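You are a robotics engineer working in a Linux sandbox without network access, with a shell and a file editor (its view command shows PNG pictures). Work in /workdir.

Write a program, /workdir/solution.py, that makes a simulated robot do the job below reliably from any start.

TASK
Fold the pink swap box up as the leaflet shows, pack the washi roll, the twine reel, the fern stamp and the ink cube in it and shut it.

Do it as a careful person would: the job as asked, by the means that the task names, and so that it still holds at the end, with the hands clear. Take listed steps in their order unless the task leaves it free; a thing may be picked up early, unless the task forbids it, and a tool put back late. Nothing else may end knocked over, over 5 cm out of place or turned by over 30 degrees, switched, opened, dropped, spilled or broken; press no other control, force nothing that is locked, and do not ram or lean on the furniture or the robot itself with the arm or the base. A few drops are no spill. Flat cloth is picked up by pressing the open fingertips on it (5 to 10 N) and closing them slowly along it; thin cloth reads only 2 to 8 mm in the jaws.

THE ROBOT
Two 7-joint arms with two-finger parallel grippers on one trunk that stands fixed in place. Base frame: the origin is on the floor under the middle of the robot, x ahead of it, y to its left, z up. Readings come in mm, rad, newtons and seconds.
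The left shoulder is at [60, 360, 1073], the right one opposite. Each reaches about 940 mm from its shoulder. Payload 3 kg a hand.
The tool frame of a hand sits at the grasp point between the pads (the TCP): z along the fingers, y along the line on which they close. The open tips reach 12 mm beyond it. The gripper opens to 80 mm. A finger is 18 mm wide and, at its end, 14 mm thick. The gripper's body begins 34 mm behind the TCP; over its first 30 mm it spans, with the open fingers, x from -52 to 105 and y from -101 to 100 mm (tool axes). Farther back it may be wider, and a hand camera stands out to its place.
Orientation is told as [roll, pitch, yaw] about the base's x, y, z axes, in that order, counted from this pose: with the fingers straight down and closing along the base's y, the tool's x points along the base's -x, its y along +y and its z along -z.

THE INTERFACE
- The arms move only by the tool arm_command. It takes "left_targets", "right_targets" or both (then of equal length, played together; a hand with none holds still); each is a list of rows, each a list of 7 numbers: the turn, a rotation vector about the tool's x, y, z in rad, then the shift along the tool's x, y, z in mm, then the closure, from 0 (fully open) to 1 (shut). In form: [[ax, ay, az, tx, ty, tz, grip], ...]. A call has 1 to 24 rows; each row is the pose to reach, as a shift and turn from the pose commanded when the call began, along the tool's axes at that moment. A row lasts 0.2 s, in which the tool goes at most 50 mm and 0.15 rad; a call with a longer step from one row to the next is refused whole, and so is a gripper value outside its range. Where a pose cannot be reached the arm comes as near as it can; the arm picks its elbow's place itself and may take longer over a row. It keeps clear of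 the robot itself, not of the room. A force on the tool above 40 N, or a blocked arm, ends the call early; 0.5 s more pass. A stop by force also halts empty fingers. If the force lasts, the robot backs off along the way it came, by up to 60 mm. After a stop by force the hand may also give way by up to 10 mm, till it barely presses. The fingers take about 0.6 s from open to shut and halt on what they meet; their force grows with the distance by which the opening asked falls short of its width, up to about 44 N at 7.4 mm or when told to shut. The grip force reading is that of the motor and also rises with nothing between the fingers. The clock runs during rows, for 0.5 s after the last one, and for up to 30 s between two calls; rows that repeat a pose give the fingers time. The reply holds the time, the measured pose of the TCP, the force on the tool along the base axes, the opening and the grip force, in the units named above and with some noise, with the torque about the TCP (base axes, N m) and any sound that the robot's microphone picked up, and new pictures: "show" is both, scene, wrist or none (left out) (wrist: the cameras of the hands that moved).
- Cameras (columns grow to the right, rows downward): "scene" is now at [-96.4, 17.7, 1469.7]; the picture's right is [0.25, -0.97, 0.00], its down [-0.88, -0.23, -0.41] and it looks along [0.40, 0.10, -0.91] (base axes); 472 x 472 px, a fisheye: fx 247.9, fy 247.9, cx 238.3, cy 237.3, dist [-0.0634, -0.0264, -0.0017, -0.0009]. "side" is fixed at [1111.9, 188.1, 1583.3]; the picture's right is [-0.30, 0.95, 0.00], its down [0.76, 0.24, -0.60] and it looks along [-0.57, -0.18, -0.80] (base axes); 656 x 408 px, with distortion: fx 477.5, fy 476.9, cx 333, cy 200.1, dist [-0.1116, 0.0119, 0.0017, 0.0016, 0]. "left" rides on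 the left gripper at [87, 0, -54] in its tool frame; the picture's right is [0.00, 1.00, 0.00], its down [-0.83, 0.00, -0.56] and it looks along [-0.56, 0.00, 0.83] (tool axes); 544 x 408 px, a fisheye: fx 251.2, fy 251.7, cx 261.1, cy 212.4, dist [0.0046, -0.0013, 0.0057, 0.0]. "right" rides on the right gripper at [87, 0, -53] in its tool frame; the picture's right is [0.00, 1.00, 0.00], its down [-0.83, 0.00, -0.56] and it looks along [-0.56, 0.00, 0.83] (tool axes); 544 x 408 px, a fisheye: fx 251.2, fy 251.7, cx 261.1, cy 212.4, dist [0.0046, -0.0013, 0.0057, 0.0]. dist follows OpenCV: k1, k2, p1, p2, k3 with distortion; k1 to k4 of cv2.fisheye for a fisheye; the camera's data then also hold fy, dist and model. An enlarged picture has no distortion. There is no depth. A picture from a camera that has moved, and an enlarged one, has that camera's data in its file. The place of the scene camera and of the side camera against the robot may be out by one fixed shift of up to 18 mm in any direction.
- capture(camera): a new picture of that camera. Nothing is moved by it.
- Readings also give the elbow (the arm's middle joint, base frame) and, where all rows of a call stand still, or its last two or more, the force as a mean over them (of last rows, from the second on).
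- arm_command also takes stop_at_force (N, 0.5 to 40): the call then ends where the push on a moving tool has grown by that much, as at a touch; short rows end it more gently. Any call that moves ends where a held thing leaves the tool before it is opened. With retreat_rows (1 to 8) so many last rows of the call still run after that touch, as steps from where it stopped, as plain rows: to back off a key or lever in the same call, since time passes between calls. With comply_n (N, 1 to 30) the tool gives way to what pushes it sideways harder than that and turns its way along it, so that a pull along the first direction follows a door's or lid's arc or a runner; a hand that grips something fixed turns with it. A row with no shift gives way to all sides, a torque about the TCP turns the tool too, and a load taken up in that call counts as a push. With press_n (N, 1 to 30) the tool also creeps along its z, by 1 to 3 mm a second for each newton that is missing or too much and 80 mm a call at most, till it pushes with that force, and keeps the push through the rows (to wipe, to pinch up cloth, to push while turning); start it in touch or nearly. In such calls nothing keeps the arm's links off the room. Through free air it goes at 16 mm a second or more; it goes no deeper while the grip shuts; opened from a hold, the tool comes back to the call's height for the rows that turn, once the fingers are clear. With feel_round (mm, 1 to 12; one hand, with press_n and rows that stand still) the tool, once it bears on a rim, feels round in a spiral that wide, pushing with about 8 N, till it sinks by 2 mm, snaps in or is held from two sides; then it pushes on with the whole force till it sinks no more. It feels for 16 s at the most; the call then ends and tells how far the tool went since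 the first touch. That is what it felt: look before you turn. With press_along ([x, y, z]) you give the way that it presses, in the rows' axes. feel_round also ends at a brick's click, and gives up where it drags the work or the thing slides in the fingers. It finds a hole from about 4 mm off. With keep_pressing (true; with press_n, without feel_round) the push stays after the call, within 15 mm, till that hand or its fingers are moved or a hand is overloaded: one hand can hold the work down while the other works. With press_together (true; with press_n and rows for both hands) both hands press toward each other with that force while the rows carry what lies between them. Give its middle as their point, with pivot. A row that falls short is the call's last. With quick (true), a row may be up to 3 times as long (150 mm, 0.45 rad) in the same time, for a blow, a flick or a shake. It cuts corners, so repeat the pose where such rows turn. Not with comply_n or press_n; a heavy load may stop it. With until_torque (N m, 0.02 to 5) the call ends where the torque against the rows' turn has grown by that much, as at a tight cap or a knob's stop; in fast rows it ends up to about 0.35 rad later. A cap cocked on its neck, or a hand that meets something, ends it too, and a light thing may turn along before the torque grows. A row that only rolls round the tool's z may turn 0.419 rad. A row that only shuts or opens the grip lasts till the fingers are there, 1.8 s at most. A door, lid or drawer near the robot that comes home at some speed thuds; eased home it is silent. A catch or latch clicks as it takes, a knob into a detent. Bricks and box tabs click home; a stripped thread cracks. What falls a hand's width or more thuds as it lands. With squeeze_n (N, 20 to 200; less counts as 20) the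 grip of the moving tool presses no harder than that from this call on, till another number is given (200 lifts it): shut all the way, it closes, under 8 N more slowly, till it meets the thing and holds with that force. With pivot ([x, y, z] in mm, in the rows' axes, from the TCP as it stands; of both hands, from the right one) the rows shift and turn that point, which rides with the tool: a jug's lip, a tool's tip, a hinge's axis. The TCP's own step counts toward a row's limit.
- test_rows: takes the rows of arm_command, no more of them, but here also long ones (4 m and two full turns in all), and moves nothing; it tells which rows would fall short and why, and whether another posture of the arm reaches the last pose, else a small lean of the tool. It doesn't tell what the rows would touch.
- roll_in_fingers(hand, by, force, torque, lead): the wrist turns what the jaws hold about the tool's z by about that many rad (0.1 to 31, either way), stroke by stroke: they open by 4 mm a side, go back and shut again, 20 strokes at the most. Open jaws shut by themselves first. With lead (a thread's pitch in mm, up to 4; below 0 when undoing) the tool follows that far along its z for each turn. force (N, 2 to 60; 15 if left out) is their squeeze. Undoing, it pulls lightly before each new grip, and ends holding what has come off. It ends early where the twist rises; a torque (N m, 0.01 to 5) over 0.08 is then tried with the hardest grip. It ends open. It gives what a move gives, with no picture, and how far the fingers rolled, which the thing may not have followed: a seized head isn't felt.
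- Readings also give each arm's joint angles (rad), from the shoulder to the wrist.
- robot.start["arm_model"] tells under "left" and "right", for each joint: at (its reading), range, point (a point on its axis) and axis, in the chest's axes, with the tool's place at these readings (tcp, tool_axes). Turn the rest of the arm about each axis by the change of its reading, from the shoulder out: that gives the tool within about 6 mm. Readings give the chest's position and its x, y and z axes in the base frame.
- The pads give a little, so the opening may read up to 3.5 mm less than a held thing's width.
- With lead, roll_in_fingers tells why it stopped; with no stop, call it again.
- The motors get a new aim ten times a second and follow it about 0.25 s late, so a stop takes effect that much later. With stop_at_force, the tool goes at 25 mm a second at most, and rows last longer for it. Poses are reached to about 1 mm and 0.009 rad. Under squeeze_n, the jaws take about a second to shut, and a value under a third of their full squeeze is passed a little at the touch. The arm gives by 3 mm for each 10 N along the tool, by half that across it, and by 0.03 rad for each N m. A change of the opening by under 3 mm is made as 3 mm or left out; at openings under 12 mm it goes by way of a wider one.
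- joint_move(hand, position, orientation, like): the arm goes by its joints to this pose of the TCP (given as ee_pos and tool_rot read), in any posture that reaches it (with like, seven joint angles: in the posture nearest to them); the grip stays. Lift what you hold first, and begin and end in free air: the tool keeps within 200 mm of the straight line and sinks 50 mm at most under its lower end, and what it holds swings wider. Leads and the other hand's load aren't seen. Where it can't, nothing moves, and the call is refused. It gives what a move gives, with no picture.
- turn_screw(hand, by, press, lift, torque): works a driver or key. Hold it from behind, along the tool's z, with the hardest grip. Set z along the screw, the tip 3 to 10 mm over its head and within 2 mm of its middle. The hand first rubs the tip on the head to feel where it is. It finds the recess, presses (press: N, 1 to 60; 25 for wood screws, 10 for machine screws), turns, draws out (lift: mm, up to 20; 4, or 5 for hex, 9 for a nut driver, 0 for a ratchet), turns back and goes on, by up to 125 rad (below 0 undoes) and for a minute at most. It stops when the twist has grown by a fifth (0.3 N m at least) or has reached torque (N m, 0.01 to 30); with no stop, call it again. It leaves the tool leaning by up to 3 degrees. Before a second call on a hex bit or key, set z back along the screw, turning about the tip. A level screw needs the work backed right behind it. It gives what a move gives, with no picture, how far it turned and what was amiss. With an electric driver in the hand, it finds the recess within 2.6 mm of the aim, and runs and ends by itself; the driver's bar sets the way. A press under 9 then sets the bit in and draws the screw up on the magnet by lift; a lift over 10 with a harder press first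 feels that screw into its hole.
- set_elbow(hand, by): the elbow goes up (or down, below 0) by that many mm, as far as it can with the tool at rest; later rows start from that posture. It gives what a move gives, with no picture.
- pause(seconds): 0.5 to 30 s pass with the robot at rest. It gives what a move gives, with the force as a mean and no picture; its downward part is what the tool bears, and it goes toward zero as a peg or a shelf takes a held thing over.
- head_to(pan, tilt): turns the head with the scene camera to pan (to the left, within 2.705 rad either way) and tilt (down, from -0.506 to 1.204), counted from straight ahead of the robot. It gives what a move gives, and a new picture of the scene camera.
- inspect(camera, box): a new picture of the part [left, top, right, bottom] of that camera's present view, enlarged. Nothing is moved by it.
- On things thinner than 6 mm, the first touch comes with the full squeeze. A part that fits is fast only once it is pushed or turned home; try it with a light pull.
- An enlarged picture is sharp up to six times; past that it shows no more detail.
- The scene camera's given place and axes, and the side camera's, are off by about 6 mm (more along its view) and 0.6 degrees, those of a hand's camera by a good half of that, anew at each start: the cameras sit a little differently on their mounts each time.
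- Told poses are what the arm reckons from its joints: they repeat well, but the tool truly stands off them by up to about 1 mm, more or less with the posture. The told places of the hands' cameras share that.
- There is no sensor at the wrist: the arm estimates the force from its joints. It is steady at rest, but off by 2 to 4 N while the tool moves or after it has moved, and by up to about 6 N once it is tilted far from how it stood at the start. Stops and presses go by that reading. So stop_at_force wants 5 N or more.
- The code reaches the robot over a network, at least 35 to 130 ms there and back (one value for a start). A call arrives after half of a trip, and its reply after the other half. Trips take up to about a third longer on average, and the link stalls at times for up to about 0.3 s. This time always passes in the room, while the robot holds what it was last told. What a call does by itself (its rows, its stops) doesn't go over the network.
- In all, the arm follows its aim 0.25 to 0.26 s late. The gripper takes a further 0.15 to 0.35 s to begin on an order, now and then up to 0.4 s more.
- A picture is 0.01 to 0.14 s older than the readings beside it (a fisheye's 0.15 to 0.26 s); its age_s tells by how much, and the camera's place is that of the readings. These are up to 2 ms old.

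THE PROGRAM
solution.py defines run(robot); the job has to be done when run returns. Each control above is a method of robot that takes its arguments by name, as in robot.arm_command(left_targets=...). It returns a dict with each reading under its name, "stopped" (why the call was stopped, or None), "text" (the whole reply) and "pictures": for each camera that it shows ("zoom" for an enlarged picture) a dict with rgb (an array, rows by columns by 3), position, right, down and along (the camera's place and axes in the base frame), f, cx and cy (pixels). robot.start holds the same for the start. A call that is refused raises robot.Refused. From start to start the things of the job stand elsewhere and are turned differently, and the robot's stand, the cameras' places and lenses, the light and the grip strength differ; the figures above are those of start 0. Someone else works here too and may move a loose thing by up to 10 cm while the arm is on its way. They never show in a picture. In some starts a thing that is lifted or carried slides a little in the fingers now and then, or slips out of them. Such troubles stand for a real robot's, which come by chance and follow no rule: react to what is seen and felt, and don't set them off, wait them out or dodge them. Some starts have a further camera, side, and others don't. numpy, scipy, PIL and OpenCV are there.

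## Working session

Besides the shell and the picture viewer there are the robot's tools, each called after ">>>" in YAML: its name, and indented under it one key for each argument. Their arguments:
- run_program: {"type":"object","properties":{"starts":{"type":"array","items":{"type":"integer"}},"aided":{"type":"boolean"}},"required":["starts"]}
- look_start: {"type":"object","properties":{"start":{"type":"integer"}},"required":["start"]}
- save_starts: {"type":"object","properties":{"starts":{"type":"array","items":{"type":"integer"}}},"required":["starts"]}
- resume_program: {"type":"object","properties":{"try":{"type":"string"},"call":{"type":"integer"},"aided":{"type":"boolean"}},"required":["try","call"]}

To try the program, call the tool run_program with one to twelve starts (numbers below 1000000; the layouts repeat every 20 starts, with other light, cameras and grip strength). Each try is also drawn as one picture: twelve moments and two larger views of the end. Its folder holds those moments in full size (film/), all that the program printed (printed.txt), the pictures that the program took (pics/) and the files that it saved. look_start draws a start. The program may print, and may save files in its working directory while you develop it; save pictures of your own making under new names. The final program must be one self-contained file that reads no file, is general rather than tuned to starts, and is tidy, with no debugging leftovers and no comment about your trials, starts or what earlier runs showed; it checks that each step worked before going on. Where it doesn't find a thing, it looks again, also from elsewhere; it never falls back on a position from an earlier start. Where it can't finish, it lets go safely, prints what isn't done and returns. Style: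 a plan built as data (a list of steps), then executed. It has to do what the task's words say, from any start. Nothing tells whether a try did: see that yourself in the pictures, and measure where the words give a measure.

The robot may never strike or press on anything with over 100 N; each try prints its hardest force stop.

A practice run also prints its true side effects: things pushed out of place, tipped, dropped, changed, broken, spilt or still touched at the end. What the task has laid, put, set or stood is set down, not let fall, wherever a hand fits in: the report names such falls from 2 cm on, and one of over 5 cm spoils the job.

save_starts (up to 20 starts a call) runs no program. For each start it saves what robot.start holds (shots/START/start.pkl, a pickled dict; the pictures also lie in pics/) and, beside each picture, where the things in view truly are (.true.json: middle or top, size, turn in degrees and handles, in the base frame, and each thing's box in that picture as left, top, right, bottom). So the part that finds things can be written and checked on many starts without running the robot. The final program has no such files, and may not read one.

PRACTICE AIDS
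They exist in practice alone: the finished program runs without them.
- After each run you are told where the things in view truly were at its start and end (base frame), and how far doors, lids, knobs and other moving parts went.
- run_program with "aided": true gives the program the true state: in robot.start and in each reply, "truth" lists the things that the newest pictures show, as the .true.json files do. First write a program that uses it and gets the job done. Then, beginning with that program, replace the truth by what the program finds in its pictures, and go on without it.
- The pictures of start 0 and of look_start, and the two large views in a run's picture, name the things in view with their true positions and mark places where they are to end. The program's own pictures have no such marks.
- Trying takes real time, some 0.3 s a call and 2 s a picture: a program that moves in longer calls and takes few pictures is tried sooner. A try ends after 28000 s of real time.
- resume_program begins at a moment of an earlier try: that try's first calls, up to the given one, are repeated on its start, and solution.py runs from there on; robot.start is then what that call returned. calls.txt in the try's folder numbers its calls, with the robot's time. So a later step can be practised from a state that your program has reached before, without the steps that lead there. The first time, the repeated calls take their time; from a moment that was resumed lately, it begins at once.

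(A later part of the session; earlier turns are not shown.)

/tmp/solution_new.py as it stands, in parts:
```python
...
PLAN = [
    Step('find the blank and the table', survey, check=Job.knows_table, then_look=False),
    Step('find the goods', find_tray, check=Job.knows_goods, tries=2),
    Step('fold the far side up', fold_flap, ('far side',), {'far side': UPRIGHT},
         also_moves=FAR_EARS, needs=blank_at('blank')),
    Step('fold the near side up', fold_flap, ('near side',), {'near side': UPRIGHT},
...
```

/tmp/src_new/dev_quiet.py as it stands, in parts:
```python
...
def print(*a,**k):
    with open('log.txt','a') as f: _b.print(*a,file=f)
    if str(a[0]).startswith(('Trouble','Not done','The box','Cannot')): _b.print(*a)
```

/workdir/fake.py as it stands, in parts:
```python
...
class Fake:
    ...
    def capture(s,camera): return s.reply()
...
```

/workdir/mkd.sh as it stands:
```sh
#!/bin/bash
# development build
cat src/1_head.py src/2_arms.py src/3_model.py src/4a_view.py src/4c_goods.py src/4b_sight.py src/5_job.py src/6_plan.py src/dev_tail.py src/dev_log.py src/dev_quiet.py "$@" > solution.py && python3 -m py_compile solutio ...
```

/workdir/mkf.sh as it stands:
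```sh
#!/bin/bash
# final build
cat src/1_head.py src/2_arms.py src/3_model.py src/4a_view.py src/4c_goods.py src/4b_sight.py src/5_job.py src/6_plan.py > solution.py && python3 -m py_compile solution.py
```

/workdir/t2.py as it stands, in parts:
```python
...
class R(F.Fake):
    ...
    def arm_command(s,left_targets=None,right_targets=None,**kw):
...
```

```bash
cd /workdir && cat > /tmp/short.py <<'E'

del PLAN[3:]
E
./mkd.sh /tmp/short.py
```

```text
(no output)
```

>>> run_program:
  starts: [773363]
  aided: true

```text
start 773363: the program ran to its end; ended at 199 s after 119 calls; force stops 0; side effects: none; picture: runs/129_start773363/film.png
truly, at the start (base frame, mm): pink swap box middle [725.0, 219.0, 761.0], turned -1.0 degrees; washi roll middle [655.0, -88.0, 774.0], turned 4.0 degrees; pink swap box inside top [725.0, 221.0, 763.0], turned -1.0 degrees; twine reel middle [735.0, -82.0, 779.0], turned 4.0 degrees; fern stamp middle [661.0, -168.0, 775.0], turned 8.0 degrees; ink cube middle [741.0, -162.0, 774.0], turned -1.0 degrees; pink swap box left side middle [630.0, 221.0, 761.0], turned to 0.0 degrees (shut 90.0, open 0.0); pink swap box left front ear middle [628.0, 118.0, 761.0], turned to -0.0 degrees (shut 90.0, open 0.0); pink swap box left back ear middle [631.0, 321.0, 761.0], turned to 0.0 degrees (shut 90.0, open 0.0); pink swap box front wall middle [724.0, 119.0, 761.0], turned to -0.0 degrees (shut 90.0, open 0.0); pink swap box wall top middle [723.0, 94.0, 761.0], turned to 0.0 degrees (shut 90.0, open 0.0); pink swap box inner wall middle [723.0, 69.0, 761.0], turned to 0.0 degrees (shut 90.0, open 0.0); cream goods tray middle [698.0, -125.0, 766.0], turned 4.0 degrees; pink swap box back wall middle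 [727.0, 320.0, 761.0], turned to -0.0 degrees (shut 90.0, open 0.0); pink swap box left lid wing middle [642.0, 420.0, 761.0], turned to 0.0 degrees (shut 90.0, open 0.0); pink swap box right side middle [821.0, 218.0, 761.0], turned to 0.0 degrees (shut 90.0, open 0.0)
truly, at the end (base frame, mm): pink swap box middle [591.0, 173.0, 762.0], turned 1.0 degrees; washi roll middle [655.0, -88.0, 774.0], turned 4.0 degrees; pink swap box inside top [591.0, 175.0, 763.0], turned 1.0 degrees; twine reel middle [735.0, -82.0, 779.0], turned 4.0 degrees; fern stamp middle [661.0, -168.0, 775.0], turned 8.0 degrees; ink cube middle [741.0, -162.0, 774.0], turned -1.0 degrees; pink swap box inner wall middle [595.0, 23.0, 762.0], turned to -0.0 degrees (shut 90.0, open 0.0); pink swap box lid middle [586.0, 370.0, 761.0], turned to 0.0 degrees (shut 90.0, open 0.0); pink swap box lid flap middle [584.0, 461.0, 762.0], turned to 0.0 degrees (shut 90.0, open 0.0); pink swap box wall top middle [594.0, 48.0, 762.0], turned to 0.1 degrees (shut 90.0, open 0.0); pink swap box right lid wing middle [672.0, 375.0, 762.0], turned to 0.0 degrees (shut 90.0, open 0.0); pink swap box right front ear middle [670.0, 73.0, 783.0], turned to -0.2 degrees (shut 90.0, open 0.0); pink swap box front wall middle [594.0, 73.0, 762.0], turned to 0.0 degrees (shut 90.0, open 0.0); pink swap box left lid wing middle [500.0, 370.0, 762.0], turned to 0.0 degrees (shut 90.0, open 0.0); pink swap box left front ear middle [498.0, 68.0, 762.0], turned to 0.0 degrees (shut 90.0, open 0.0); pink swap box right back ear middle [665.0, 275.0, 783.0], turned to -0.2 degrees (shut 90.0, open 0.0)
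truly, parts that move: pink swap box left side turns from 90 (shut) to 0 (open) degrees: 0 at the start, 0 to 0 on the way, 0 at the end; pink swap box left front ear turns from 90 (shut) to 0 (open) degrees: -0 at the start, -0 to -0 on the way, 0 at the end; pink swap box left back ear turns from 90 (shut) to 0 (open) degrees: 0 at the start, 0 to 0 on the way, 0 at the end; pink swap box front wall turns from 90 (shut) to 0 (open) degrees: -0 at the start, -0 to 5.8 on the way, 0 at the end; pink swap box wall top turns from 90 (shut) to 0 (open) degrees: 0 at the start, 0 to 0.1 on the way, 0.1 at the end; pink swap box inner wall turns from 90 (shut) to 0 (open) degrees: 0 at the start, 0 to 0 on the way, -0 at the end; pink swap box back wall turns from 90 (shut) to 0 (open) degrees: -0 at the start, -1 to -0 on the way, -0 at the end; pink swap box left lid wing turns from 90 (shut) to 0 (open) degrees: 0 at the start, 0 to 0 on the way, 0 at the end
The box is folded, packed and shut.
```

```bash
cd /workdir && ./mkf.sh; d=runs/129_start773363; cat $d/log.txt | cut -c1-200; grep -E "drag_blank" $d/trace.txt | cut -c1-260; diff <(head -100 $d/calls.txt) <(head -100 runs/128_start773363/calls.txt) | head -20
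```

```text
0 find the blank and the table
   calib from [25.  11.2 -1.8] err [-0.4 -1.2 -0.1] z 760.9 [ 4.4  3.6  5.7 -0.2 -0.1  0.1] [ 4.   3.  -3.5 -0.2 -0.1 -0.1] [-2.   4.3  5.   0.1 -0.1  0.6]
   calib from [-0.4 -1.2 -0.1] err [-0.4 -1.2 -0.1] z 760.6 [ 4.3  3.4  5.9 -0.2 -0.1  0.1] [ 3.9  2.9 -3.2 -0.2 -0.1 -0.1] [-2.   4.3  5.1  0.1 -0.1  0.6]
53 find the goods
   edge 550.6 0.0
   v2 goods washi 128 0.89 [ 0.6 -0.5  0.1] tilt 0
   v3 goods twine 128 0.73 [-1.9 -2.5  0.1] tilt 0
   v4 goods fern  128 0.83 [0.6 0.  0.1] tilt 0
   v5 goods ink c 128 0.87 [-0.4 -0.5  0.6] tilt 0
   tray_end -38
   v6 [727.  217.5  -0.9] [-0.  -1.5 -0.2] fit 0.97 1s 
62 fold the far side up
62 slide the blank into place
   v7 [619.3 177.2  -1.4] [ 0.3 -0.8  0. ] fit 0.98 1s 
   v8 [597.3 168.9  -2.5] [ 0.3 -1.1 -0.3] fit 0.98 1s 
   v9 [594.7 170.   -1.4] [ 0.1 -1.  -0.3] fit 0.98 1s 
   v10 [591.3 172.7   1.4] [ 0.3 -0.3 -0.1] fit 0.98 3s far_side=84 far_front_ear=0(-0) far_back_ear=1(-0)
The box is folded, packed and shut.
66.2 drag_blank:1240 l [ 10.   19.4 151.1] F[ 0.2  0.  -0.3] w79.9 q0.24,0.58,-0.07,1.62,0.05,0.94,0.13 
67.6 drag_blank:1240 l [ 9.7 19.9 58.6] F[ 0.2 -0.2  0. ] w79.9 q0.23,0.73,-0.06,1.64,0.06,0.78,0.13 
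69.0 drag_blank:1240 l [10.2 18.9  9.1] F[ 0.4 -0.4  0.7] w79.9 q0.23,0.83,-0.05,1.61,0.07,0.71,0.13 
70.7 drag_blank:1240 l [10.  19.1  3.1] F[0.1 0.4 2.1] w79.9 q0.23,0.84,-0.05,1.60,0.07,0.70,0.13 stopped in row 6 (left hand): the force on the tool changed by as much
72.6 drag_blank:1240 l [10.9 18.8  3.2] F[ 0.4 -0.5  8. ] w79.9 q0.23,0.84,-0.05,1.60,0.06,0.70,0.13 
79.3 drag_blank:1242 l [-123.6  -35.5    3.2] F[3.5 0.6 4.2] w79.9 q0.36,0.58,-0.04,2.12,0.06,0.44,0.26 
92.7 drag_blank:1240 l [ 10.7 150.  150.4] F[0.9 0.5 0.3] w79.9 q0.19,0.28,-0.14,2.12,0.06,0.75,-0.01 
94.0 drag_blank:1240 l [ 10.5 149.8  58. ] F[ 0.8 -0.9  0.6] w79.9 q0.20,0.46,-0.14,2.12,0.12,0.56,-0.05 
95.5 drag_blank:1240 l [ 10.2 149.7   8.3] F[ 0.2 -0.3  1.1] w79.9 q0.18,0.58,-0.12,2.11,0.14,0.46,-0.06 
97.1 drag_blank:1240 l [ 10.  150.    3.2] F[-0.1  0.2  1.8] w79.9 q0.18,0.59,-0.11,2.10,0.14,0.46,-0.07 stopped in row 5 (left hand): the force on the tool changed by as much
99.0 drag_blank:1240 l [ 10.1 149.9   3. ] F[-3.2  0.1 10. ] w79.9 q0.18,0.59,-0.11,2.10,0.14,0.45,-0.07 
100.3 drag_blank:1240 r [  11.2 -102.4  150.6] F[-0.3 -1.9  1.4] w60.1 q0.60,0.67,0.06,1.48,-0.05,1.00,-0.86 
101.7 drag_blank:1240 r [  11.5 -101.9   58. ] F[ 2.2 -1.3  2.3] w60.1 q0.60,0.81,0.07,1.48,-0.07,0.85,-0.85 
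103.2 drag_blank:1240 r [  11.8 -101.9    8.4] F[ 0.6 -1.6  2.9] w60.1 q0.60,0.91,0.07,1.46,-0.07,0.78,-0.86 
105.0 drag_blank:1240 r [  12.6 -101.8    2.2] F[ 0.9 -2.   3.4] w60.1 q0.60,0.92,0.07,1.45,-0.07,0.78,-0.86 stopped in row 6 (right hand): the force on the tool changed by as muc
106.9 drag_blank:1240 r [  13.2 -101.4    2.2] F[ 1.3 -2.9  8.2] w60.1 q0.60,0.92,0.07,1.45,-0.07,0.78,-0.86 
109.0 drag_blank:1242 l [-24.7 141.6   3.3] F[1.2 0.  1.5] w79.9 q0.21,0.52,-0.11,2.23,0.15,0.39,-0.03 r [ -15.2 -109.5    2.2] F[2.7 1.5 7.6] w59.7 q0.60,0.85,0.07,1.59,-0.09,0.70,-0.86 
122.9 drag_blank:1240 l [ 10.1 149.  149.4] F[-0.6 -0.   1. ] w79.9 q0.23,0.23,-0.15,2.19,0.05,0.73,-0.01 
124.3 drag_blank:1240 l [ 10.4 149.8  57.5] F[-0.4  0.2 -1.3] w79.9 q0.24,0.43,-0.16,2.20,0.13,0.53,-0.06 
125.7 drag_blank:1240 l [  9.1 150.2   8.6] F[ 1.4 -0.8  0.5] w79.9 q0.23,0.54,-0.14,2.17,0.15,0.44,-0.07 
127.3 drag_blank:1240 l [ 10.1 150.1   3.4] F[ 1.  -1.2  0.6] w79.9 q0.22,0.56,-0.13,2.17,0.15,0.43,-0.07 stopped in row 6 (left hand): the force on the tool changed by as much
129.3 drag_blank:1240 l [ 10.3 150.    3.1] F[-2.4 -0.9  9.4] w79.9 q0.22,0.56,-0.13,2.17,0.16,0.43,-0.07 
130.4 drag_blank:1240 r [  11.5 -101.4  149.4] F[ 0.4 -1.1  0.3] w60.1 q0.57,0.60,0.12,1.60,-0.08,0.95,-0.82 
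131.8 drag_blank:1240 r [  12.  -102.3   57.5] F[ 1.5 -0.9  1.1] w60.1 q0.57,0.74,0.11,1.61,-0.10,0.79,-0.81 
133.2 drag_blank:1240 r [  12.1 -102.2    9.4] F[-2.3 -0.5  1.7] w60.1 q0.58,0.84,0.10,1.59,-0.12,0.72,-0.79 
135.0 drag_blank:1240 r [  11.9 -102.3    2.5] F[-2.1 -1.   0.7] w60.1 q0.58,0.85,0.10,1.59,-0.12,0.71,-0.79 stopped in row 6 (right hand): the force on the tool changed by as muc
137.0 drag_blank:1240 r [  12.6 -101.6    2.1] F[-4.8 -4.   9.9] w60.1 q0.58,0.85,0.10,1.58,-0.12,0.71,-0.80 
138.3 drag_blank:1242 l [ -3.7 150.8   3.3] F[ 1.2 -0.4  0. ] w79.9 q0.23,0.53,-0.13,2.22,0.17,0.40,-0.04 r [ 11.6 -99.6   2.1] F[ 1.6 -2.3  7.1] w59.7 q0.57,0.85,0.11,1.58,-0.13,0.71,-0.83 
2c2
< 2 3.9 s arm_command
---
> 2 3.8 s arm_command
4c4
< 4 5.1 s arm_command
---
> 4 5.0 s arm_command
6,22c6,22
< 6 10.7 s arm_command
< 7 12.0 s arm_command
< 8 12.1 s capture
< 9 15.6 s arm_command
< 10 15.7 s capture
< 11 17.9 s arm_command
< 12 17.9 s capture
< 13 23.3 s arm_command
< 14 24.6 s arm_command
< 15 24.7 s capture
< 16 28.3 s arm_command
```

```bash
cd /workdir && cat > solution.py <<'E'
def run(robot):
    print(robot.start['text'])
    for c in ('scene','left','right'):
        robot.capture(camera=c)
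E
```

```text
(no output)
```

>>> resume_program:
  try: "128_start773363"
  call: 46
  aided: true

```text
start 773363: the program ran to its end; ended at 81 s after 3 calls; force stops 1, the hardest at 40 N; side effects: none; picture: runs/130_start773363/film.png
truly, at the start (base frame, mm): pink swap box middle [725.0, 219.0, 761.0], turned -1.0 degrees; washi roll middle [655.0, -88.0, 774.0], turned 4.0 degrees; pink swap box inside top [725.0, 221.0, 763.0], turned -1.0 degrees; twine reel middle [735.0, -82.0, 779.0], turned 4.0 degrees; fern stamp middle [661.0, -168.0, 775.0], turned 8.0 degrees; ink cube middle [741.0, -162.0, 774.0], turned -1.0 degrees; pink swap box left side middle [630.0, 221.0, 761.0], turned to 0.0 degrees (shut 90.0, open 0.0); pink swap box left front ear middle [628.0, 118.0, 761.0], turned to -0.0 degrees (shut 90.0, open 0.0); pink swap box left back ear middle [631.0, 321.0, 761.0], turned to 0.0 degrees (shut 90.0, open 0.0); pink swap box front wall middle [724.0, 119.0, 761.0], turned to -0.0 degrees (shut 90.0, open 0.0); pink swap box wall top middle [723.0, 94.0, 761.0], turned to 0.0 degrees (shut 90.0, open 0.0); pink swap box inner wall middle [723.0, 69.0, 761.0], turned to 0.0 degrees (shut 90.0, open 0.0); cream goods tray middle [698.0, -125.0, 766.0], turned 4.0 degrees; pink swap box back wall middle [727.0, 320.0, 761.0], turned to -0.0 degrees (shut 90.0, open 0.0); pink swap box left lid wing middle [642.0, 420.0, 761.0], turned to 0.0 degrees (shut 90.0, open 0.0); pink swap box right side middle [821.0, 218.0, 761.0], turned to 0.0 degrees (shut 90.0, open 0.0)
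truly, at the end (base frame, mm): pink swap box middle [630.0, 185.0, 762.0], turned -2.0 degrees; washi roll middle [655.0, -88.0, 774.0], turned 4.0 degrees; pink swap box inside top [630.0, 187.0, 763.0], turned -2.0 degrees; twine reel middle [735.0, -82.0, 779.0], turned 4.0 degrees; fern stamp middle [661.0, -168.0, 775.0], turned 8.0 degrees; ink cube middle [741.0, -162.0, 774.0], turned -1.0 degrees; pink swap box left side middle [534.0, 188.0, 762.0], turned to 0.0 degrees (shut 90.0, open 0.0); pink swap box back wall middle [633.0, 286.0, 761.0], turned to -0.0 degrees (shut 90.0, open 0.0); pink swap box right side middle [725.0, 181.0, 762.0], turned to 0.0 degrees (shut 90.0, open 0.0); pink swap box front wall middle [626.0, 84.0, 762.0], turned to 0.0 degrees (shut 90.0, open 0.0); pink swap box left back ear middle [538.0, 288.0, 762.0], turned to 0.0 degrees (shut 90.0, open 0.0); pink swap box wall top middle [625.0, 59.0, 762.0], turned to -0.0 degrees (shut 90.0, open 0.0); pink swap box right back ear middle [729.0, 281.0, 762.0], turned to 0.0 degrees (shut 90.0, open 0.0); pink swap box left front ear middle [531.0, 86.0, 762.0], turned to 0.0 degrees (shut 90.0, open 0.0); pink swap box right front ear middle [721.0, 79.0, 762.0], turned to 0.0 degrees (shut 90.0, open 0.0); pink swap box inner wall middle [624.0, 35.0, 762.0], turned to -0.0 degrees (shut 90.0, open 0.0)
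truly, parts that move: pink swap box left side turns from 90 (shut) to 0 (open) degrees: 0 at the start, 0 to 0 on the way, 0 at the end; pink swap box left front ear turns from 90 (shut) to 0 (open) degrees: -0 at the start, -0 to -0 on the way, 0 at the end; pink swap box left back ear turns from 90 (shut) to 0 (open) degrees: 0 at the start, 0 to 0 on the way, 0 at the end; pink swap box front wall turns from 90 (shut) to 0 (open) degrees: -0 at the start, -0 to -0 on the way, 0 at the end; pink swap box wall top turns from 90 (shut) to 0 (open) degrees: 0 at the start, 0 to 0 on the way, -0 at the end; pink swap box inner wall turns from 90 (shut) to 0 (open) degrees: 0 at the start, 0 to 0 on the way, -0 at the end; pink swap box back wall turns from 90 (shut) to 0 (open) degrees: -0 at the start, -0 to -0 on the way, -0 at the end; pink swap box left lid wing turns from 90 (shut) to 0 (open) degrees: 0 at the start, 0 to 0 on the way, 0 at the end
t: 80.4
left_ee_pos: [623.4, 193.6, 776.1]
left_tool_rot: [0.002, -0.002, -0.014]
left_contact_force: [1.1, -0.4, 1.2]
left_wrist_torque: [0.03, 0.09, -0.02]
left_width: 79.9
left_grasp_force: 0.0
left_joint angles: [0.337, 0.609, -0.047, 2.051, 0.054, 0.482, 0.237]
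left_elbow: [296.0, 280.9, 1285.1]
right_ee_pos: [721.1, 37.8, 931.7]
right_tool_rot: [-0.002, 0.0, 1.559]
right_contact_force: [-0.7, -0.2, -1.0]
right_wrist_torque: [-0.11, -0.02, -0.18]
right_width: 79.9
right_grasp_force: 0.0
right_joint angles: [0.489, 0.888, 0.089, 1.077, -0.077, 1.178, -0.984]
right_elbow: [319.1, -214.1, 1209.2]
left joints allow a turn about the tool's z of: [4.538, -2.443]
chest position: [0.1, 0.0, 1073.0]
chest axes: [[1.0, 0.0, 0.0], [0.0, 1.0, 0.0], [0.0, 0.0, 1.0]]
head pan, tilt: [0.202, 0.949]
stops so far: 1, the hardest at 40 N
stopped in row 2 (left hand): the force on the tool passed its limit at 40 N (the readings are from after the stop); the commanded pose is now the measured one
```

>>> resume_program:
  try: "128_start773363"
  call: 45
  aided: true

```text
start 773363: the program ran to its end; ended at 80 s after 3 calls; force stops 0; side effects: swap box is still touched; picture: runs/131_start773363/film.png
truly, at the start (base frame, mm): pink swap box middle [725.0, 219.0, 761.0], turned -1.0 degrees; washi roll middle [655.0, -88.0, 774.0], turned 4.0 degrees; pink swap box inside top [725.0, 221.0, 763.0], turned -1.0 degrees; twine reel middle [735.0, -82.0, 779.0], turned 4.0 degrees; fern stamp middle [661.0, -168.0, 775.0], turned 8.0 degrees; ink cube middle [741.0, -162.0, 774.0], turned -1.0 degrees; pink swap box left side middle [630.0, 221.0, 761.0], turned to 0.0 degrees (shut 90.0, open 0.0); pink swap box left front ear middle [628.0, 118.0, 761.0], turned to -0.0 degrees (shut 90.0, open 0.0); pink swap box left back ear middle [631.0, 321.0, 761.0], turned to 0.0 degrees (shut 90.0, open 0.0); pink swap box front wall middle [724.0, 119.0, 761.0], turned to -0.0 degrees (shut 90.0, open 0.0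); pink swap box wall top middle [723.0, 94.0, 761.0], turned to 0.0 degrees (shut 90.0, open 0.0); pink swap box inner wall middle [723.0, 69.0, 761.0], turned to 0.0 degrees (shut 90.0, open 0.0); cream goods tray middle [698.0, -125.0, 766.0], turned 4.0 degrees; pink swap box back wall middle [727.0, 320.0, 761.0], turned to -0.0 degrees (shut 90.0, open 0.0); pink swap box left lid wing middle [642.0, 420.0, 761.0], turned to 0.0 degrees (shut 90.0, open 0.0); pink swap box right side middle [821.0, 218.0, 761.0], turned to 0.0 degrees (shut 90.0, open 0.0)
truly, at the end (base frame, mm): pink swap box middle [630.0, 185.0, 761.0], turned -2.0 degrees; washi roll middle [655.0, -88.0, 774.0], turned 4.0 degrees; pink swap box inside top [630.0, 187.0, 763.0], turned -2.0 degrees; twine reel middle [735.0, -82.0, 779.0], turned 4.0 degrees; fern stamp middle [661.0, -168.0, 775.0], turned 8.0 degrees; ink cube middle [741.0, -162.0, 774.0], turned -1.0 degrees; pink swap box left side middle [535.0, 188.0, 762.0], turned to 0.0 degrees (shut 90.0, open 0.0); pink swap box back wall middle [634.0, 286.0, 762.0], turned to 0.0 degrees (shut 90.0, open 0.0); pink swap box right side middle [726.0, 181.0, 762.0], turned to 0.0 degrees (shut 90.0, open 0.0); pink swap box front wall middle [627.0, 84.0, 762.0], turned to 0.0 degrees (shut 90.0, open 0.0); pink swap box left back ear middle [539.0, 288.0, 762.0], turned to 0.0 degrees (shut 90.0, open 0.0); pink swap box wall top middle [626.0, 59.0, 762.0], turned to -0.0 degrees (shut 90.0, open 0.0); pink swap box right back ear middle [729.0, 281.0, 762.0], turned to 0.0 degrees (shut 90.0, open 0.0); pink swap box left front ear middle [531.0, 86.0, 762.0], turned to 0.0 degrees (shut 90.0, open 0.0); pink swap box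 right front ear middle [722.0, 79.0, 762.0], turned to 0.0 degrees (shut 90.0, open 0.0); pink swap box inner wall middle [625.0, 35.0, 762.0], turned to -0.0 degrees (shut 90.0, open 0.0)
truly, parts that move: pink swap box left side turns from 90 (shut) to 0 (open) degrees: 0 at the start, 0 to 0 on the way, 0 at the end; pink swap box left front ear turns from 90 (shut) to 0 (open) degrees: -0 at the start, -0 to -0 on the way, 0 at the end; pink swap box left back ear turns from 90 (shut) to 0 (open) degrees: 0 at the start, 0 to 0 on the way, 0 at the end; pink swap box front wall turns from 90 (shut) to 0 (open) degrees: -0 at the start, -0 to -0 on the way, 0 at the end; pink swap box wall top turns from 90 (shut) to 0 (open) degrees: 0 at the start, 0 to 0 on the way, -0 at the end; pink swap box inner wall turns from 90 (shut) to 0 (open) degrees: 0 at the start, 0 to 0 on the way, -0 at the end; pink swap box back wall turns from 90 (shut) to 0 (open) degrees: -0 at the start, -0 to -0 on the way, 0 at the end; pink swap box left lid wing turns from 90 (shut) to 0 (open) degrees: 0 at the start, 0 to 0 on the way, 0 at the end
t: 79.6
left_ee_pos: [623.4, 193.1, 775.9]
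left_tool_rot: [0.0, -0.004, -0.016]
left_contact_force: [4.3, 1.3, 10.2]
left_wrist_torque: [0.25, 0.03, 0.0]
left_width: 79.9
left_grasp_force: 0.0
left_joint angles: [0.335, 0.611, -0.045, 2.053, 0.054, 0.476, 0.236]
left_elbow: [296.0, 281.9, 1285.1]
right_ee_pos: [720.9, 37.8, 931.8]
right_tool_rot: [-0.002, 0.0, 1.559]
right_contact_force: [-0.9, -0.1, -0.8]
right_wrist_torque: [0.05, 0.03, -0.09]
right_width: 79.9
right_grasp_force: 0.0
right_joint angles: [0.489, 0.888, 0.089, 1.075, -0.077, 1.178, -0.984]
right_elbow: [319.1, -214.1, 1209.2]
left joints allow a turn about the tool's z of: [4.538, -2.443]
chest position: [-0.1, 0.0, 1073.0]
chest axes: [[1.0, 0.0, 0.0002], [0.0, 1.0, 0.0], [-0.0002, 0.0, 1.0]]
head pan, tilt: [0.202, 0.949]
```

```bash
cd /workdir && cat > solution.py <<'E'
import numpy as np
def run(robot):
    for k in range(6):
        s = 1 if k < 3 else -1
        r = robot.arm_command(left_targets=[[0,0,0,s*5.2*i,-s*2.1*i,0,0] for i in (1,2)])
        print(r['t'], r['left_ee_pos'], r['left_contact_force'], r['stopped'])
E
```

```text
(no output)
```

>>> resume_program:
  try: "128_start773363"
  call: 45

```text
start 773363: the program ran to its end; ended at 85 s after 6 calls; force stops 1, the hardest at 40 N; side effects: none; picture: runs/132_start773363/film.png
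truly, at the start (base frame, mm): pink swap box middle [725.0, 219.0, 761.0], turned -1.0 degrees; washi roll middle [655.0, -88.0, 774.0], turned 4.0 degrees; pink swap box inside top [725.0, 221.0, 763.0], turned -1.0 degrees; twine reel middle [735.0, -82.0, 779.0], turned 4.0 degrees; fern stamp middle [661.0, -168.0, 775.0], turned 8.0 degrees; ink cube middle [741.0, -162.0, 774.0], turned -1.0 degrees; pink swap box left side middle [630.0, 221.0, 761.0], turned to 0.0 degrees (shut 90.0, open 0.0); pink swap box left front ear middle [628.0, 118.0, 761.0], turned to -0.0 degrees (shut 90.0, open 0.0); pink swap box left back ear middle [631.0, 321.0, 761.0], turned to 0.0 degrees (shut 90.0, open 0.0); pink swap box front wall middle [724.0, 119.0, 761.0], turned to -0.0 degrees (shut 90.0, open 0.0); pink swap box wall top middle [723.0, 94.0, 761.0], turned to 0.0 degrees (shut 90.0, open 0.0); pink swap box inner wall middle [723.0, 69.0, 761.0], turned to 0.0 degrees (shut 90.0, open 0.0); cream goods tray middle [698.0, -125.0, 766.0], turned 4.0 degrees; pink swap box back wall middle [727.0, 320.0, 761.0], turned to -0.0 degrees (shut 90.0, open 0.0); pink swap box left lid wing middle [642.0, 420.0, 761.0], turned to 0.0 degrees (shut 90.0, open 0.0); pink swap box right side middle [821.0, 218.0, 761.0], turned to 0.0 degrees (shut 90.0, open 0.0)
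truly, at the end (base frame, mm): pink swap box middle [629.0, 185.0, 762.0], turned -2.0 degrees; washi roll middle [655.0, -88.0, 774.0], turned 4.0 degrees; pink swap box inside top [630.0, 186.0, 763.0], turned -2.0 degrees; twine reel middle [735.0, -82.0, 779.0], turned 4.0 degrees; fern stamp middle [661.0, -168.0, 775.0], turned 8.0 degrees; ink cube middle [741.0, -162.0, 774.0], turned -1.0 degrees; pink swap box back wall middle [633.0, 285.0, 762.0], turned to 0.0 degrees (shut 90.0, open 0.0); pink swap box right side middle [725.0, 181.0, 762.0], turned to 0.0 degrees (shut 90.0, open 0.0); pink swap box left side middle [534.0, 188.0, 762.0], turned to 0.0 degrees (shut 90.0, open 0.0); pink swap box front wall middle [626.0, 84.0, 762.0], turned to 0.0 degrees (shut 90.0, open 0.0); pink swap box right back ear middle [729.0, 281.0, 762.0], turned to 0.0 degrees (shut 90.0, open 0.0); pink swap box left back ear middle [538.0, 288.0, 762.0], turned to 0.0 degrees (shut 90.0, open 0.0); pink swap box wall top middle [625.0, 59.0, 762.0], turned to -0.0 degrees (shut 90.0, open 0.0); pink swap box right front ear middle [721.0, 78.0, 762.0], turned to 0.0 degrees (shut 90.0, open 0.0); pink swap box left front ear middle [530.0, 86.0, 762.0], turned to 0.0 degrees (shut 90.0, open 0.0); pink swap box inner wall middle [624.0, 35.0, 762.0], turned to -0.0 degrees (shut 90.0, open 0.0)
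truly, parts that move: pink swap box left side turns from 90 (shut) to 0 (open) degrees: 0 at the start, 0 to 0 on the way, 0 at the end; pink swap box left front ear turns from 90 (shut) to 0 (open) degrees: -0 at the start, -0 to -0 on the way, 0 at the end; pink swap box left back ear turns from 90 (shut) to 0 (open) degrees: 0 at the start, 0 to 0 on the way, 0 at the end; pink swap box front wall turns from 90 (shut) to 0 (open) degrees: -0 at the start, -0 to -0 on the way, 0 at the end; pink swap box wall top turns from 90 (shut) to 0 (open) degrees: 0 at the start, 0 to 0 on the way, -0 at the end; pink swap box inner wall turns from 90 (shut) to 0 (open) degrees: 0 at the start, 0 to 0 on the way, -0 at the end; pink swap box back wall turns from 90 (shut) to 0 (open) degrees: -0 at the start, -0 to -0 on the way, 0 at the end; pink swap box left lid wing turns from 90 (shut) to 0 (open) degrees: 0 at the start, 0 to 0 on the way, 0 at the end
80.4 [623.4, 193.6, 776.1] [1.1, -0.4, 1.2] stopped in row 2 (left hand): the force on the tool passed its limit at 40 N (the readings are from after the stop); the commanded pose is now the measured one
81.3 [612.7, 189.2, 775.9] [1.0, 0.5, -0.2] None
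82.3 [602.6, 185.2, 775.9] [0.5, 0.7, 0.4] None
83.2 [612.8, 189.1, 776.0] [0.1, -0.4, 0.9] None
84.2 [622.9, 193.4, 775.8] [0.4, -0.6, 0.4] None
85.1 [633.2, 196.9, 775.9] [0.2, 0.1, 1.2] None
```

```bash
cd /workdir && cat > solution.py <<'E'
import numpy as np
def run(robot):
    for k in range(12):
        r = robot.arm_command(left_targets=[[0,0,0,0.9*i,-0.36*i,0,0] for i in (1,1)])
        print(r['t'], r['left_ee_pos'], r['left_contact_force'], r['left_wrist_torque'], r['left_joint angles'], r['stopped'])
    robot.capture(camera='left'); robot.capture(camera='right')
E
```

```text
(no output)
```

>>> resume_program:
  try: "128_start773363"
  call: 45

```text
start 773363: the program ran to its end; ended at 91 s after 14 calls; force stops 1, the hardest at 40 N; side effects: none; picture: runs/133_start773363/film.png
truly, at the start (base frame, mm): pink swap box middle [725.0, 219.0, 761.0], turned -1.0 degrees; washi roll middle [655.0, -88.0, 774.0], turned 4.0 degrees; pink swap box inside top [725.0, 221.0, 763.0], turned -1.0 degrees; twine reel middle [735.0, -82.0, 779.0], turned 4.0 degrees; fern stamp middle [661.0, -168.0, 775.0], turned 8.0 degrees; ink cube middle [741.0, -162.0, 774.0], turned -1.0 degrees; pink swap box left side middle [630.0, 221.0, 761.0], turned to 0.0 degrees (shut 90.0, open 0.0); pink swap box left front ear middle [628.0, 118.0, 761.0], turned to -0.0 degrees (shut 90.0, open 0.0); pink swap box left back ear middle [631.0, 321.0, 761.0], turned to 0.0 degrees (shut 90.0, open 0.0); pink swap box front wall middle [724.0, 119.0, 761.0], turned to -0.0 degrees (shut 90.0, open 0.0); pink swap box wall top middle [723.0, 94.0, 761.0], turned to 0.0 degrees (shut 90.0, open 0.0); pink swap box inner wall middle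 [723.0, 69.0, 761.0], turned to 0.0 degrees (shut 90.0, open 0.0); cream goods tray middle [698.0, -125.0, 766.0], turned 4.0 degrees; pink swap box back wall middle [727.0, 320.0, 761.0], turned to -0.0 degrees (shut 90.0, open 0.0); pink swap box left lid wing middle [642.0, 420.0, 761.0], turned to 0.0 degrees (shut 90.0, open 0.0); pink swap box right side middle [821.0, 218.0, 761.0], turned to 0.0 degrees (shut 90.0, open 0.0)
truly, at the end (base frame, mm): pink swap box middle [628.0, 184.0, 762.0], turned -2.0 degrees; washi roll middle [655.0, -88.0, 774.0], turned 4.0 degrees; pink swap box inside top [628.0, 186.0, 763.0], turned -2.0 degrees; twine reel middle [735.0, -82.0, 779.0], turned 4.0 degrees; fern stamp middle [661.0, -168.0, 775.0], turned 8.0 degrees; ink cube middle [741.0, -162.0, 774.0], turned -1.0 degrees; pink swap box left side middle [532.0, 188.0, 762.0], turned to 0.0 degrees (shut 90.0, open 0.0); pink swap box back wall middle [632.0, 285.0, 762.0], turned to -0.0 degrees (shut 90.0, open 0.0); pink swap box front wall middle [624.0, 84.0, 762.0], turned to 0.0 degrees (shut 90.0, open 0.0); pink swap box right side middle [724.0, 181.0, 762.0], turned to 0.0 degrees (shut 90.0, open 0.0); pink swap box left back ear middle [537.0, 288.0, 762.0], turned to 0.0 degrees (shut 90.0, open 0.0); pink swap box wall top middle [623.0, 59.0, 762.0], turned to -0.0 degrees (shut 90.0, open 0.0); pink swap box left front ear middle [529.0, 85.0, 762.0], turned to 0.0 degrees (shut 90.0, open 0.0); pink swap box right back ear middle [727.0, 281.0, 762.0], turned to 0.0 degrees (shut 90.0, open 0.0); pink swap box right front ear middle [719.0, 78.0, 762.0], turned to 0.0 degrees (shut 90.0, open 0.0); pink swap box inner wall middle [622.0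, 34.0, 762.0], turned to -0.0 degrees (shut 90.0, open 0.0)
truly, parts that move: pink swap box left side turns from 90 (shut) to 0 (open) degrees: 0 at the start, 0 to 0 on the way, 0 at the end; pink swap box left front ear turns from 90 (shut) to 0 (open) degrees: -0 at the start, -0 to -0 on the way, 0 at the end; pink swap box left back ear turns from 90 (shut) to 0 (open) degrees: 0 at the start, 0 to 0 on the way, 0 at the end; pink swap box front wall turns from 90 (shut) to 0 (open) degrees: -0 at the start, -0 to -0 on the way, 0 at the end; pink swap box wall top turns from 90 (shut) to 0 (open) degrees: 0 at the start, 0 to 0 on the way, -0 at the end; pink swap box inner wall turns from 90 (shut) to 0 (open) degrees: 0 at the start, 0 to 0 on the way, -0 at the end; pink swap box back wall turns from 90 (shut) to 0 (open) degrees: -0 at the start, -0 to -0 on the way, -0 at the end; pink swap box left lid wing turns from 90 (shut) to 0 (open) degrees: 0 at the start, 0 to 0 on the way, 0 at the end
80.5 [622.6, 192.9, 775.5] [4.0, 1.4, 10.4] [0.26, 0.03, 0.01] [0.337, 0.609, -0.044, 2.054, 0.054, 0.475, 0.236] None
81.5 [622.1, 192.9, 775.7] [0.6, -0.1, 0.6] [0.09, -0.09, 0.04] [0.339, 0.607, -0.045, 2.054, 0.054, 0.48, 0.237] stopped in row 2 (left hand): the force on the tool passed its limit at 40 N (the readings are from after the stop); the commanded pose is now the measured one
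82.4 [621.3, 192.6, 775.6] [0.6, 0.0, 0.6] [0.13, 0.0, 0.05] [0.339, 0.606, -0.045, 2.058, 0.052, 0.478, 0.239] None
83.3 [619.9, 192.3, 776.1] [0.9, 0.1, 1.0] [0.15, 0.06, 0.06] [0.34, 0.604, -0.045, 2.061, 0.052, 0.476, 0.239] None
84.3 [619.3, 191.1, 775.9] [0.8, -0.2, 1.3] [0.17, 0.01, 0.02] [0.342, 0.604, -0.045, 2.063, 0.052, 0.475, 0.243] None
85.2 [618.2, 191.0, 775.9] [0.9, 0.1, 1.6] [0.14, 0.03, 0.02] [0.344, 0.602, -0.045, 2.066, 0.052, 0.473, 0.243] None
86.2 [617.3, 190.9, 776.0] [0.7, -0.6, 1.5] [0.22, 0.0, 0.0] [0.344, 0.6, -0.045, 2.07, 0.052, 0.471, 0.244] None
87.2 [617.4, 190.9, 776.0] [0.8, -0.7, 1.6] [0.22, 0.0, 0.0] [0.344, 0.6, -0.045, 2.07, 0.052, 0.473, 0.244] None
88.1 [616.3, 190.6, 775.8] [0.7, -0.6, 0.7] [0.23, 0.02, 0.0] [0.346, 0.599, -0.045, 2.073, 0.052, 0.471, 0.244] None
89.0 [615.2, 189.4, 775.9] [0.1, 0.3, 0.3] [0.11, 0.01, 0.0] [0.347, 0.597, -0.045, 2.077, 0.052, 0.469, 0.248] None
90.0 [614.2, 189.3, 775.9] [0.1, 0.2, 0.4] [0.11, -0.01, 0.01] [0.349, 0.595, -0.045, 2.08, 0.052, 0.468, 0.248] None
91.0 [613.3, 189.1, 776.1] [0.6, 0.0, 0.6] [0.1, 0.07, -0.02] [0.349, 0.593, -0.045, 2.084, 0.052, 0.466, 0.25] None
```

```bash
cd /workdir && ./mkf.sh && cmp solution.py /tmp/solution_new.py && echo same
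```

```text
same
```

>>> run_program:
  starts: [851210,862331,873452,884573,895694,906815,917936,929057,940178,951299]
  aided: false

```text
start 851210: the program ran to its end; ended at 1152 s after 641 calls; force stops 0; side effects: none; picture: runs/134_start851210/film.png
truly, at the start (base frame, mm): pink swap box middle [712.0, 87.0, 761.0], turned 12.0 degrees; washi roll middle [663.0, -209.0, 774.0], turned -5.0 degrees; pink swap box inside top [712.0, 89.0, 763.0], turned 12.0 degrees; twine reel middle [742.0, -216.0, 779.0], turned -5.0 degrees; fern stamp middle [656.0, -289.0, 775.0], turned -1.0 degrees; ink cube middle [736.0, -295.0, 774.0], turned -10.0 degrees; pink swap box left back ear middle [599.0, 166.0, 761.0], turned to 0.0 degrees (shut 90.0, open 0.0); pink swap box left lid wing middle [588.0, 265.0, 761.0], turned to 0.0 degrees (shut 90.0, open 0.0); pink swap box left side middle [619.0, 68.0, 761.0], turned to 0.0 degrees (shut 90.0, open 0.0); pink swap box back wall middle [692.0, 186.0, 761.0], turned to -0.0 degrees (shut 90.0, open 0.0); pink swap box lid middle [673.0, 280.0, 761.0], turned to 0.0 degrees (shut 90.0, open 0.0); pink swap box left front ear middle [639.0, -33.0, 761.0], turned to -0.0 degrees (shut 90.0, open 0.0); cream goods tray middle [699.0, -252.0, 766.0], turned -5.0 degrees; pink swap box lid flap middle [654.0, 369.0, 761.0], turned to 0.0 degrees (shut 90.0, open 0.0); pink swap box front wall middle [733.0, -11.0, 761.0], turned to -0.0 degrees (shut 90.0, open 0.0); pink swap box right back ear middle [785.0, 205.0, 761.0], turned to 0.0 degrees (shut 90.0, open 0.0)
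truly, at the end (base frame, mm): pink swap box middle [636.0, 141.0, 761.0], turned -4.0 degrees; washi roll middle [611.0, 179.0, 773.0], turned 55.0 degrees; pink swap box inside top [636.0, 143.0, 763.0], turned -4.0 degrees; twine reel middle [667.0, 177.0, 778.0], turned -75.0 degrees; fern stamp middle [661.0, 113.0, 774.0], turned -4.0 degrees; ink cube middle [603.0, 120.0, 773.0], turned -95.0 degrees; pink swap box wall top middle [630.0, 65.0, 804.0], turned to 93.0 degrees (shut 90.0, open 0.0); pink swap box front wall middle [630.0, 62.0, 783.0], turned to 89.3 degrees (shut 90.0, open 0.0); pink swap box inner wall middle [630.0, 69.0, 783.0], turned to 86.0 degrees (shut 90.0, open 0.0); pink swap box left front ear middle [583.0, 69.0, 783.0], turned to 89.5 degrees (shut 90.0, open 0.0); pink swap box right front ear middle [677.0, 62.0, 783.0], turned to 89.5 degrees (shut 90.0, open 0.0); pink swap box lid flap middle [631.0, 75.0, 781.0], turned to 96.5 degrees (shut 90.0, open 0.0); pink swap box lid middle [636.0, 146.0, 801.0], turned to 92.1 degrees (shut 90.0, open 0.0); pink swap box back wall middle [642.0, 220.0, 783.0], turned to 90.6 degrees (shut 90.0, open 0.0); pink swap box left back ear middle [592.0, 220.0, 783.0], turned to 90.0 degrees (shut 90.0, open 0.0); pink swap box right back ear middle [691.0, 213.0, 783.0], turned to 90.0 degrees (shut 90.0, open 0.0)
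truly, parts that move: pink swap box left back ear turns from 90 (shut) to 0 (open) degrees: 0 at the start, -9.7 to 150.8 on the way, 90 at the end; pink swap box left lid wing turns from 90 (shut) to 0 (open) degrees: 0 at the start, -0.1 to 109.3 on the way, 87.4 at the end; pink swap box left side turns from 90 (shut) to 0 (open) degrees: 0 at the start, 0 to 139 on the way, 89.5 at the end; pink swap box back wall turns from 90 (shut) to 0 (open) degrees: -0 at the start, -1 to 90.6 on the way, 90.6 at the end; pink swap box lid turns from 90 (shut) to 0 (open) degrees: 0 at the start, -0.5 to 92.1 on the way, 92.1 at the end; pink swap box left front ear turns from 90 (shut) to 0 (open) degrees: -0 at the start, -9.7 to 153.5 on the way, 89.5 at the end; pink swap box lid flap turns from 90 (shut) to 0 (open) degrees: 0 at the start, -0.3 to 160.8 on the way, 96.5 at the end; pink swap box front wall turns from 90 (shut) to 0 (open) degrees: -0 at the start, -0 to 90.7 on the way, 89.3 at the end
The box is folded, packed and shut.

start 862331: the program ran to its end; ended at 1201 s after 690 calls; force stops 0; side effects: none; picture: runs/134_start862331/film.png
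truly, at the start (base frame, mm): pink swap box middle [555.0, 222.0, 761.0], turned -7.0 degrees; washi roll middle [569.0, -139.0, 774.0], turned -112.0 degrees; pink swap box inside top [555.0, 223.0, 763.0], turned -7.0 degrees; twine reel middle [538.0, -213.0, 779.0], turned -112.0 degrees; fern stamp middle [495.0, -108.0, 775.0], turned -108.0 degrees; ink cube middle [464.0, -182.0, 774.0], turned -117.0 degrees; cream goods tray middle [517.0, -160.0, 766.0], turned -112.0 degrees; box leaflet middle [755.0, 238.0, 883.0], turned -90.0 degrees; pink swap box right side middle [649.0, 210.0, 761.0], turned to 0.0 degrees (shut 90.0, open 0.0); pink swap box front wall middle [542.0, 122.0, 761.0], turned to -0.0 degrees (shut 90.0, open 0.0); pink swap box right front ear middle [636.0, 108.0, 761.0], turned to -0.0 degrees (shut 90.0, open 0.0); pink swap box wall top middle [539.0, 97.0, 761.0], turned to 0.0 degrees (shut 90.0, open 0.0); pink swap box inner wall middle [536.0, 73.0, 761.0], turned to 0.0 degrees (shut 90.0, open 0.0); pink swap box right back ear middle [662.0, 309.0, 761.0], turned to 0.0 degrees (shut 90.0, open 0.0); pink swap box back wall middle [567.0, 322.0, 761.0], turned to -0.0 degrees (shut 90.0, open 0.0); pink swap box left side middle [460.0, 234.0, 761.0], turned to 0.0 degrees (shut 90.0, open 0.0)
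truly, at the end (base frame, mm): pink swap box middle [523.0, 139.0, 761.0], turned -5.0 degrees; washi roll middle [497.0, 178.0, 773.0], turned -52.0 degrees; pink swap box inside top [523.0, 141.0, 763.0], turned -5.0 degrees; twine reel middle [557.0, 175.0, 778.0], turned 178.0 degrees; fern stamp middle [551.0, 111.0, 774.0], turned 175.0 degrees; ink cube middle [492.0, 117.0, 773.0], turned 175.0 degrees; pink swap box wall top middle [517.0, 64.0, 804.0], turned to 91.5 degrees (shut 90.0, open 0.0); pink swap box front wall middle [517.0, 60.0, 783.0], turned to 89.3 degrees (shut 90.0, open 0.0); pink swap box inner wall middle [517.0, 67.0, 783.0], turned to 87.6 degrees (shut 90.0, open 0.0); pink swap box right front ear middle [564.0, 60.0, 783.0], turned to 89.5 degrees (shut 90.0, open 0.0); pink swap box left front ear middle [470.0, 67.0, 783.0], turned to 89.5 degrees (shut 90.0, open 0.0); pink swap box lid flap middle [518.0, 75.0, 782.0], turned to 103.1 degrees (shut 90.0, open 0.0); cream goods tray middle [516.0, -160.0, 766.0], turned -112.0 degrees; pink swap box lid middle [523.0, 144.0, 802.0], turned to 91.6 degrees (shut 90.0, open 0.0); pink swap box back wall middle [529.0, 218.0, 783.0], turned to 90.6 degrees (shut 90.0, open 0.0); pink swap box right back ear middle [579.0, 211.0, 783.0], turned to 90.1 degrees (shut 90.0, open 0.0)
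truly, parts that move: pink swap box right side turns from 90 (shut) to 0 (open) degrees: 0 at the start, 0 to 140.6 on the way, 89.4 at the end; pink swap box front wall turns from 90 (shut) to 0 (open) degrees: -0 at the start, -0 to 90.7 on the way, 89.3 at the end; pink swap box right front ear turns from 90 (shut) to 0 (open) degrees: -0 at the start, -13 to 150.6 on the way, 89.5 at the end; pink swap box wall top turns from 90 (shut) to 0 (open) degrees: 0 at the start, 0 to 97.7 on the way, 91.5 at the end; pink swap box inner wall turns from 90 (shut) to 0 (open) degrees: 0 at the start, 0 to 109.2 on the way, 87.6 at the end; pink swap box right back ear turns from 90 (shut) to 0 (open) degrees: 0 at the start, -12.9 to 153.2 on the way, 90.1 at the end; pink swap box back wall turns from 90 (shut) to 0 (open) degrees: -0 at the start, -1.1 to 90.6 on the way, 90.6 at the end; pink swap box left side turns from 90 (shut) to 0 (open) degrees: 0 at the start, 0 to 141.3 on the way, 89.8 at the end
The box is folded, packed and shut.

start 873452: the program ran to its end; ended at 1148 s after 667 calls; force stops 0; side effects: none; picture: runs/134_start873452/film.png
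truly, at the start (base frame, mm): pink swap box middle [612.0, 49.0, 761.0], turned -1.0 degrees; washi roll middle [563.0, -224.0, 774.0], turned -5.0 degrees; pink swap box inside top [612.0, 51.0, 763.0], turned -1.0 degrees; twine reel middle [643.0, -230.0, 779.0], turned -5.0 degrees; fern stamp middle [557.0, -303.0, 775.0], turned -1.0 degrees; ink cube middle [637.0, -310.0, 774.0], turned -10.0 degrees; pink swap box left back ear middle [519.0, 151.0, 761.0], turned to 0.0 degrees (shut 90.0, open 0.0); pink swap box back wall middle [614.0, 150.0, 761.0], turned to -0.0 degrees (shut 90.0, open 0.0); pink swap box left side middle [516.0, 51.0, 761.0], turned to 0.0 degrees (shut 90.0, open 0.0); pink swap box left lid wing middle [531.0, 250.0, 761.0], turned to 0.0 degrees (shut 90.0, open 0.0); pink swap box lid middle [617.0, 245.0, 761.0], turned to 0.0 degrees (shut 90.0, open 0.0); pink swap box right back ear middle [710.0, 147.0, 761.0], turned to 0.0 degrees (shut 90.0, open 0.0); box leaflet middle [805.0, 209.0, 883.0], turned -89.0 degrees; pink swap box right side middle [708.0, 47.0, 761.0], turned to 0.0 degrees (shut 90.0, open 0.0); pink swap box right lid wing middle [703.0, 246.0, 761.0], turned to 0.0 degrees (shut 90.0, open 0.0); pink swap box left front ear middle [514.0, -52.0, 761.0], turned to -0.0 degrees (shut 90.0, open 0.0)
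truly, at the end (base frame, mm): pink swap box middle [535.0, 138.0, 761.0], turned -4.0 degrees; washi roll middle [508.0, 177.0, 773.0], turned 56.0 degrees; pink swap box inside top [535.0, 140.0, 763.0], turned -4.0 degrees; twine reel middle [568.0, 174.0, 778.0], turned -74.0 degrees; fern stamp middle [561.0, 110.0, 774.0], turned -4.0 degrees; ink cube middle [504.0, 116.0, 773.0], turned -94.0 degrees; pink swap box wall top middle [529.0, 63.0, 804.0], turned to 93.2 degrees (shut 90.0, open 0.0); pink swap box front wall middle [529.0, 59.0, 783.0], turned to 89.3 degrees (shut 90.0, open 0.0); pink swap box inner wall middle [529.0, 66.0, 783.0], turned to 85.8 degrees (shut 90.0, open 0.0); pink swap box right front ear middle [576.0, 59.0, 783.0], turned to 89.5 degrees (shut 90.0, open 0.0); pink swap box left front ear middle [482.0, 66.0, 783.0], turned to 89.5 degrees (shut 90.0, open 0.0); pink swap box lid flap middle [530.0, 74.0, 781.0], turned to 103.1 degrees (shut 90.0, open 0.0); pink swap box lid middle [535.0, 143.0, 801.0], turned to 92.3 degrees (shut 90.0, open 0.0); pink swap box back wall middle [540.0, 217.0, 783.0], turned to 90.6 degrees (shut 90.0, open 0.0); pink swap box left back ear middle [490.0, 218.0, 783.0], turned to 90.1 degrees (shut 90.0, open 0.0); pink swap box right back ear middle [590.0, 210.0, 783.0], turned to 90.1 degrees (shut 90.0, open 0.0)
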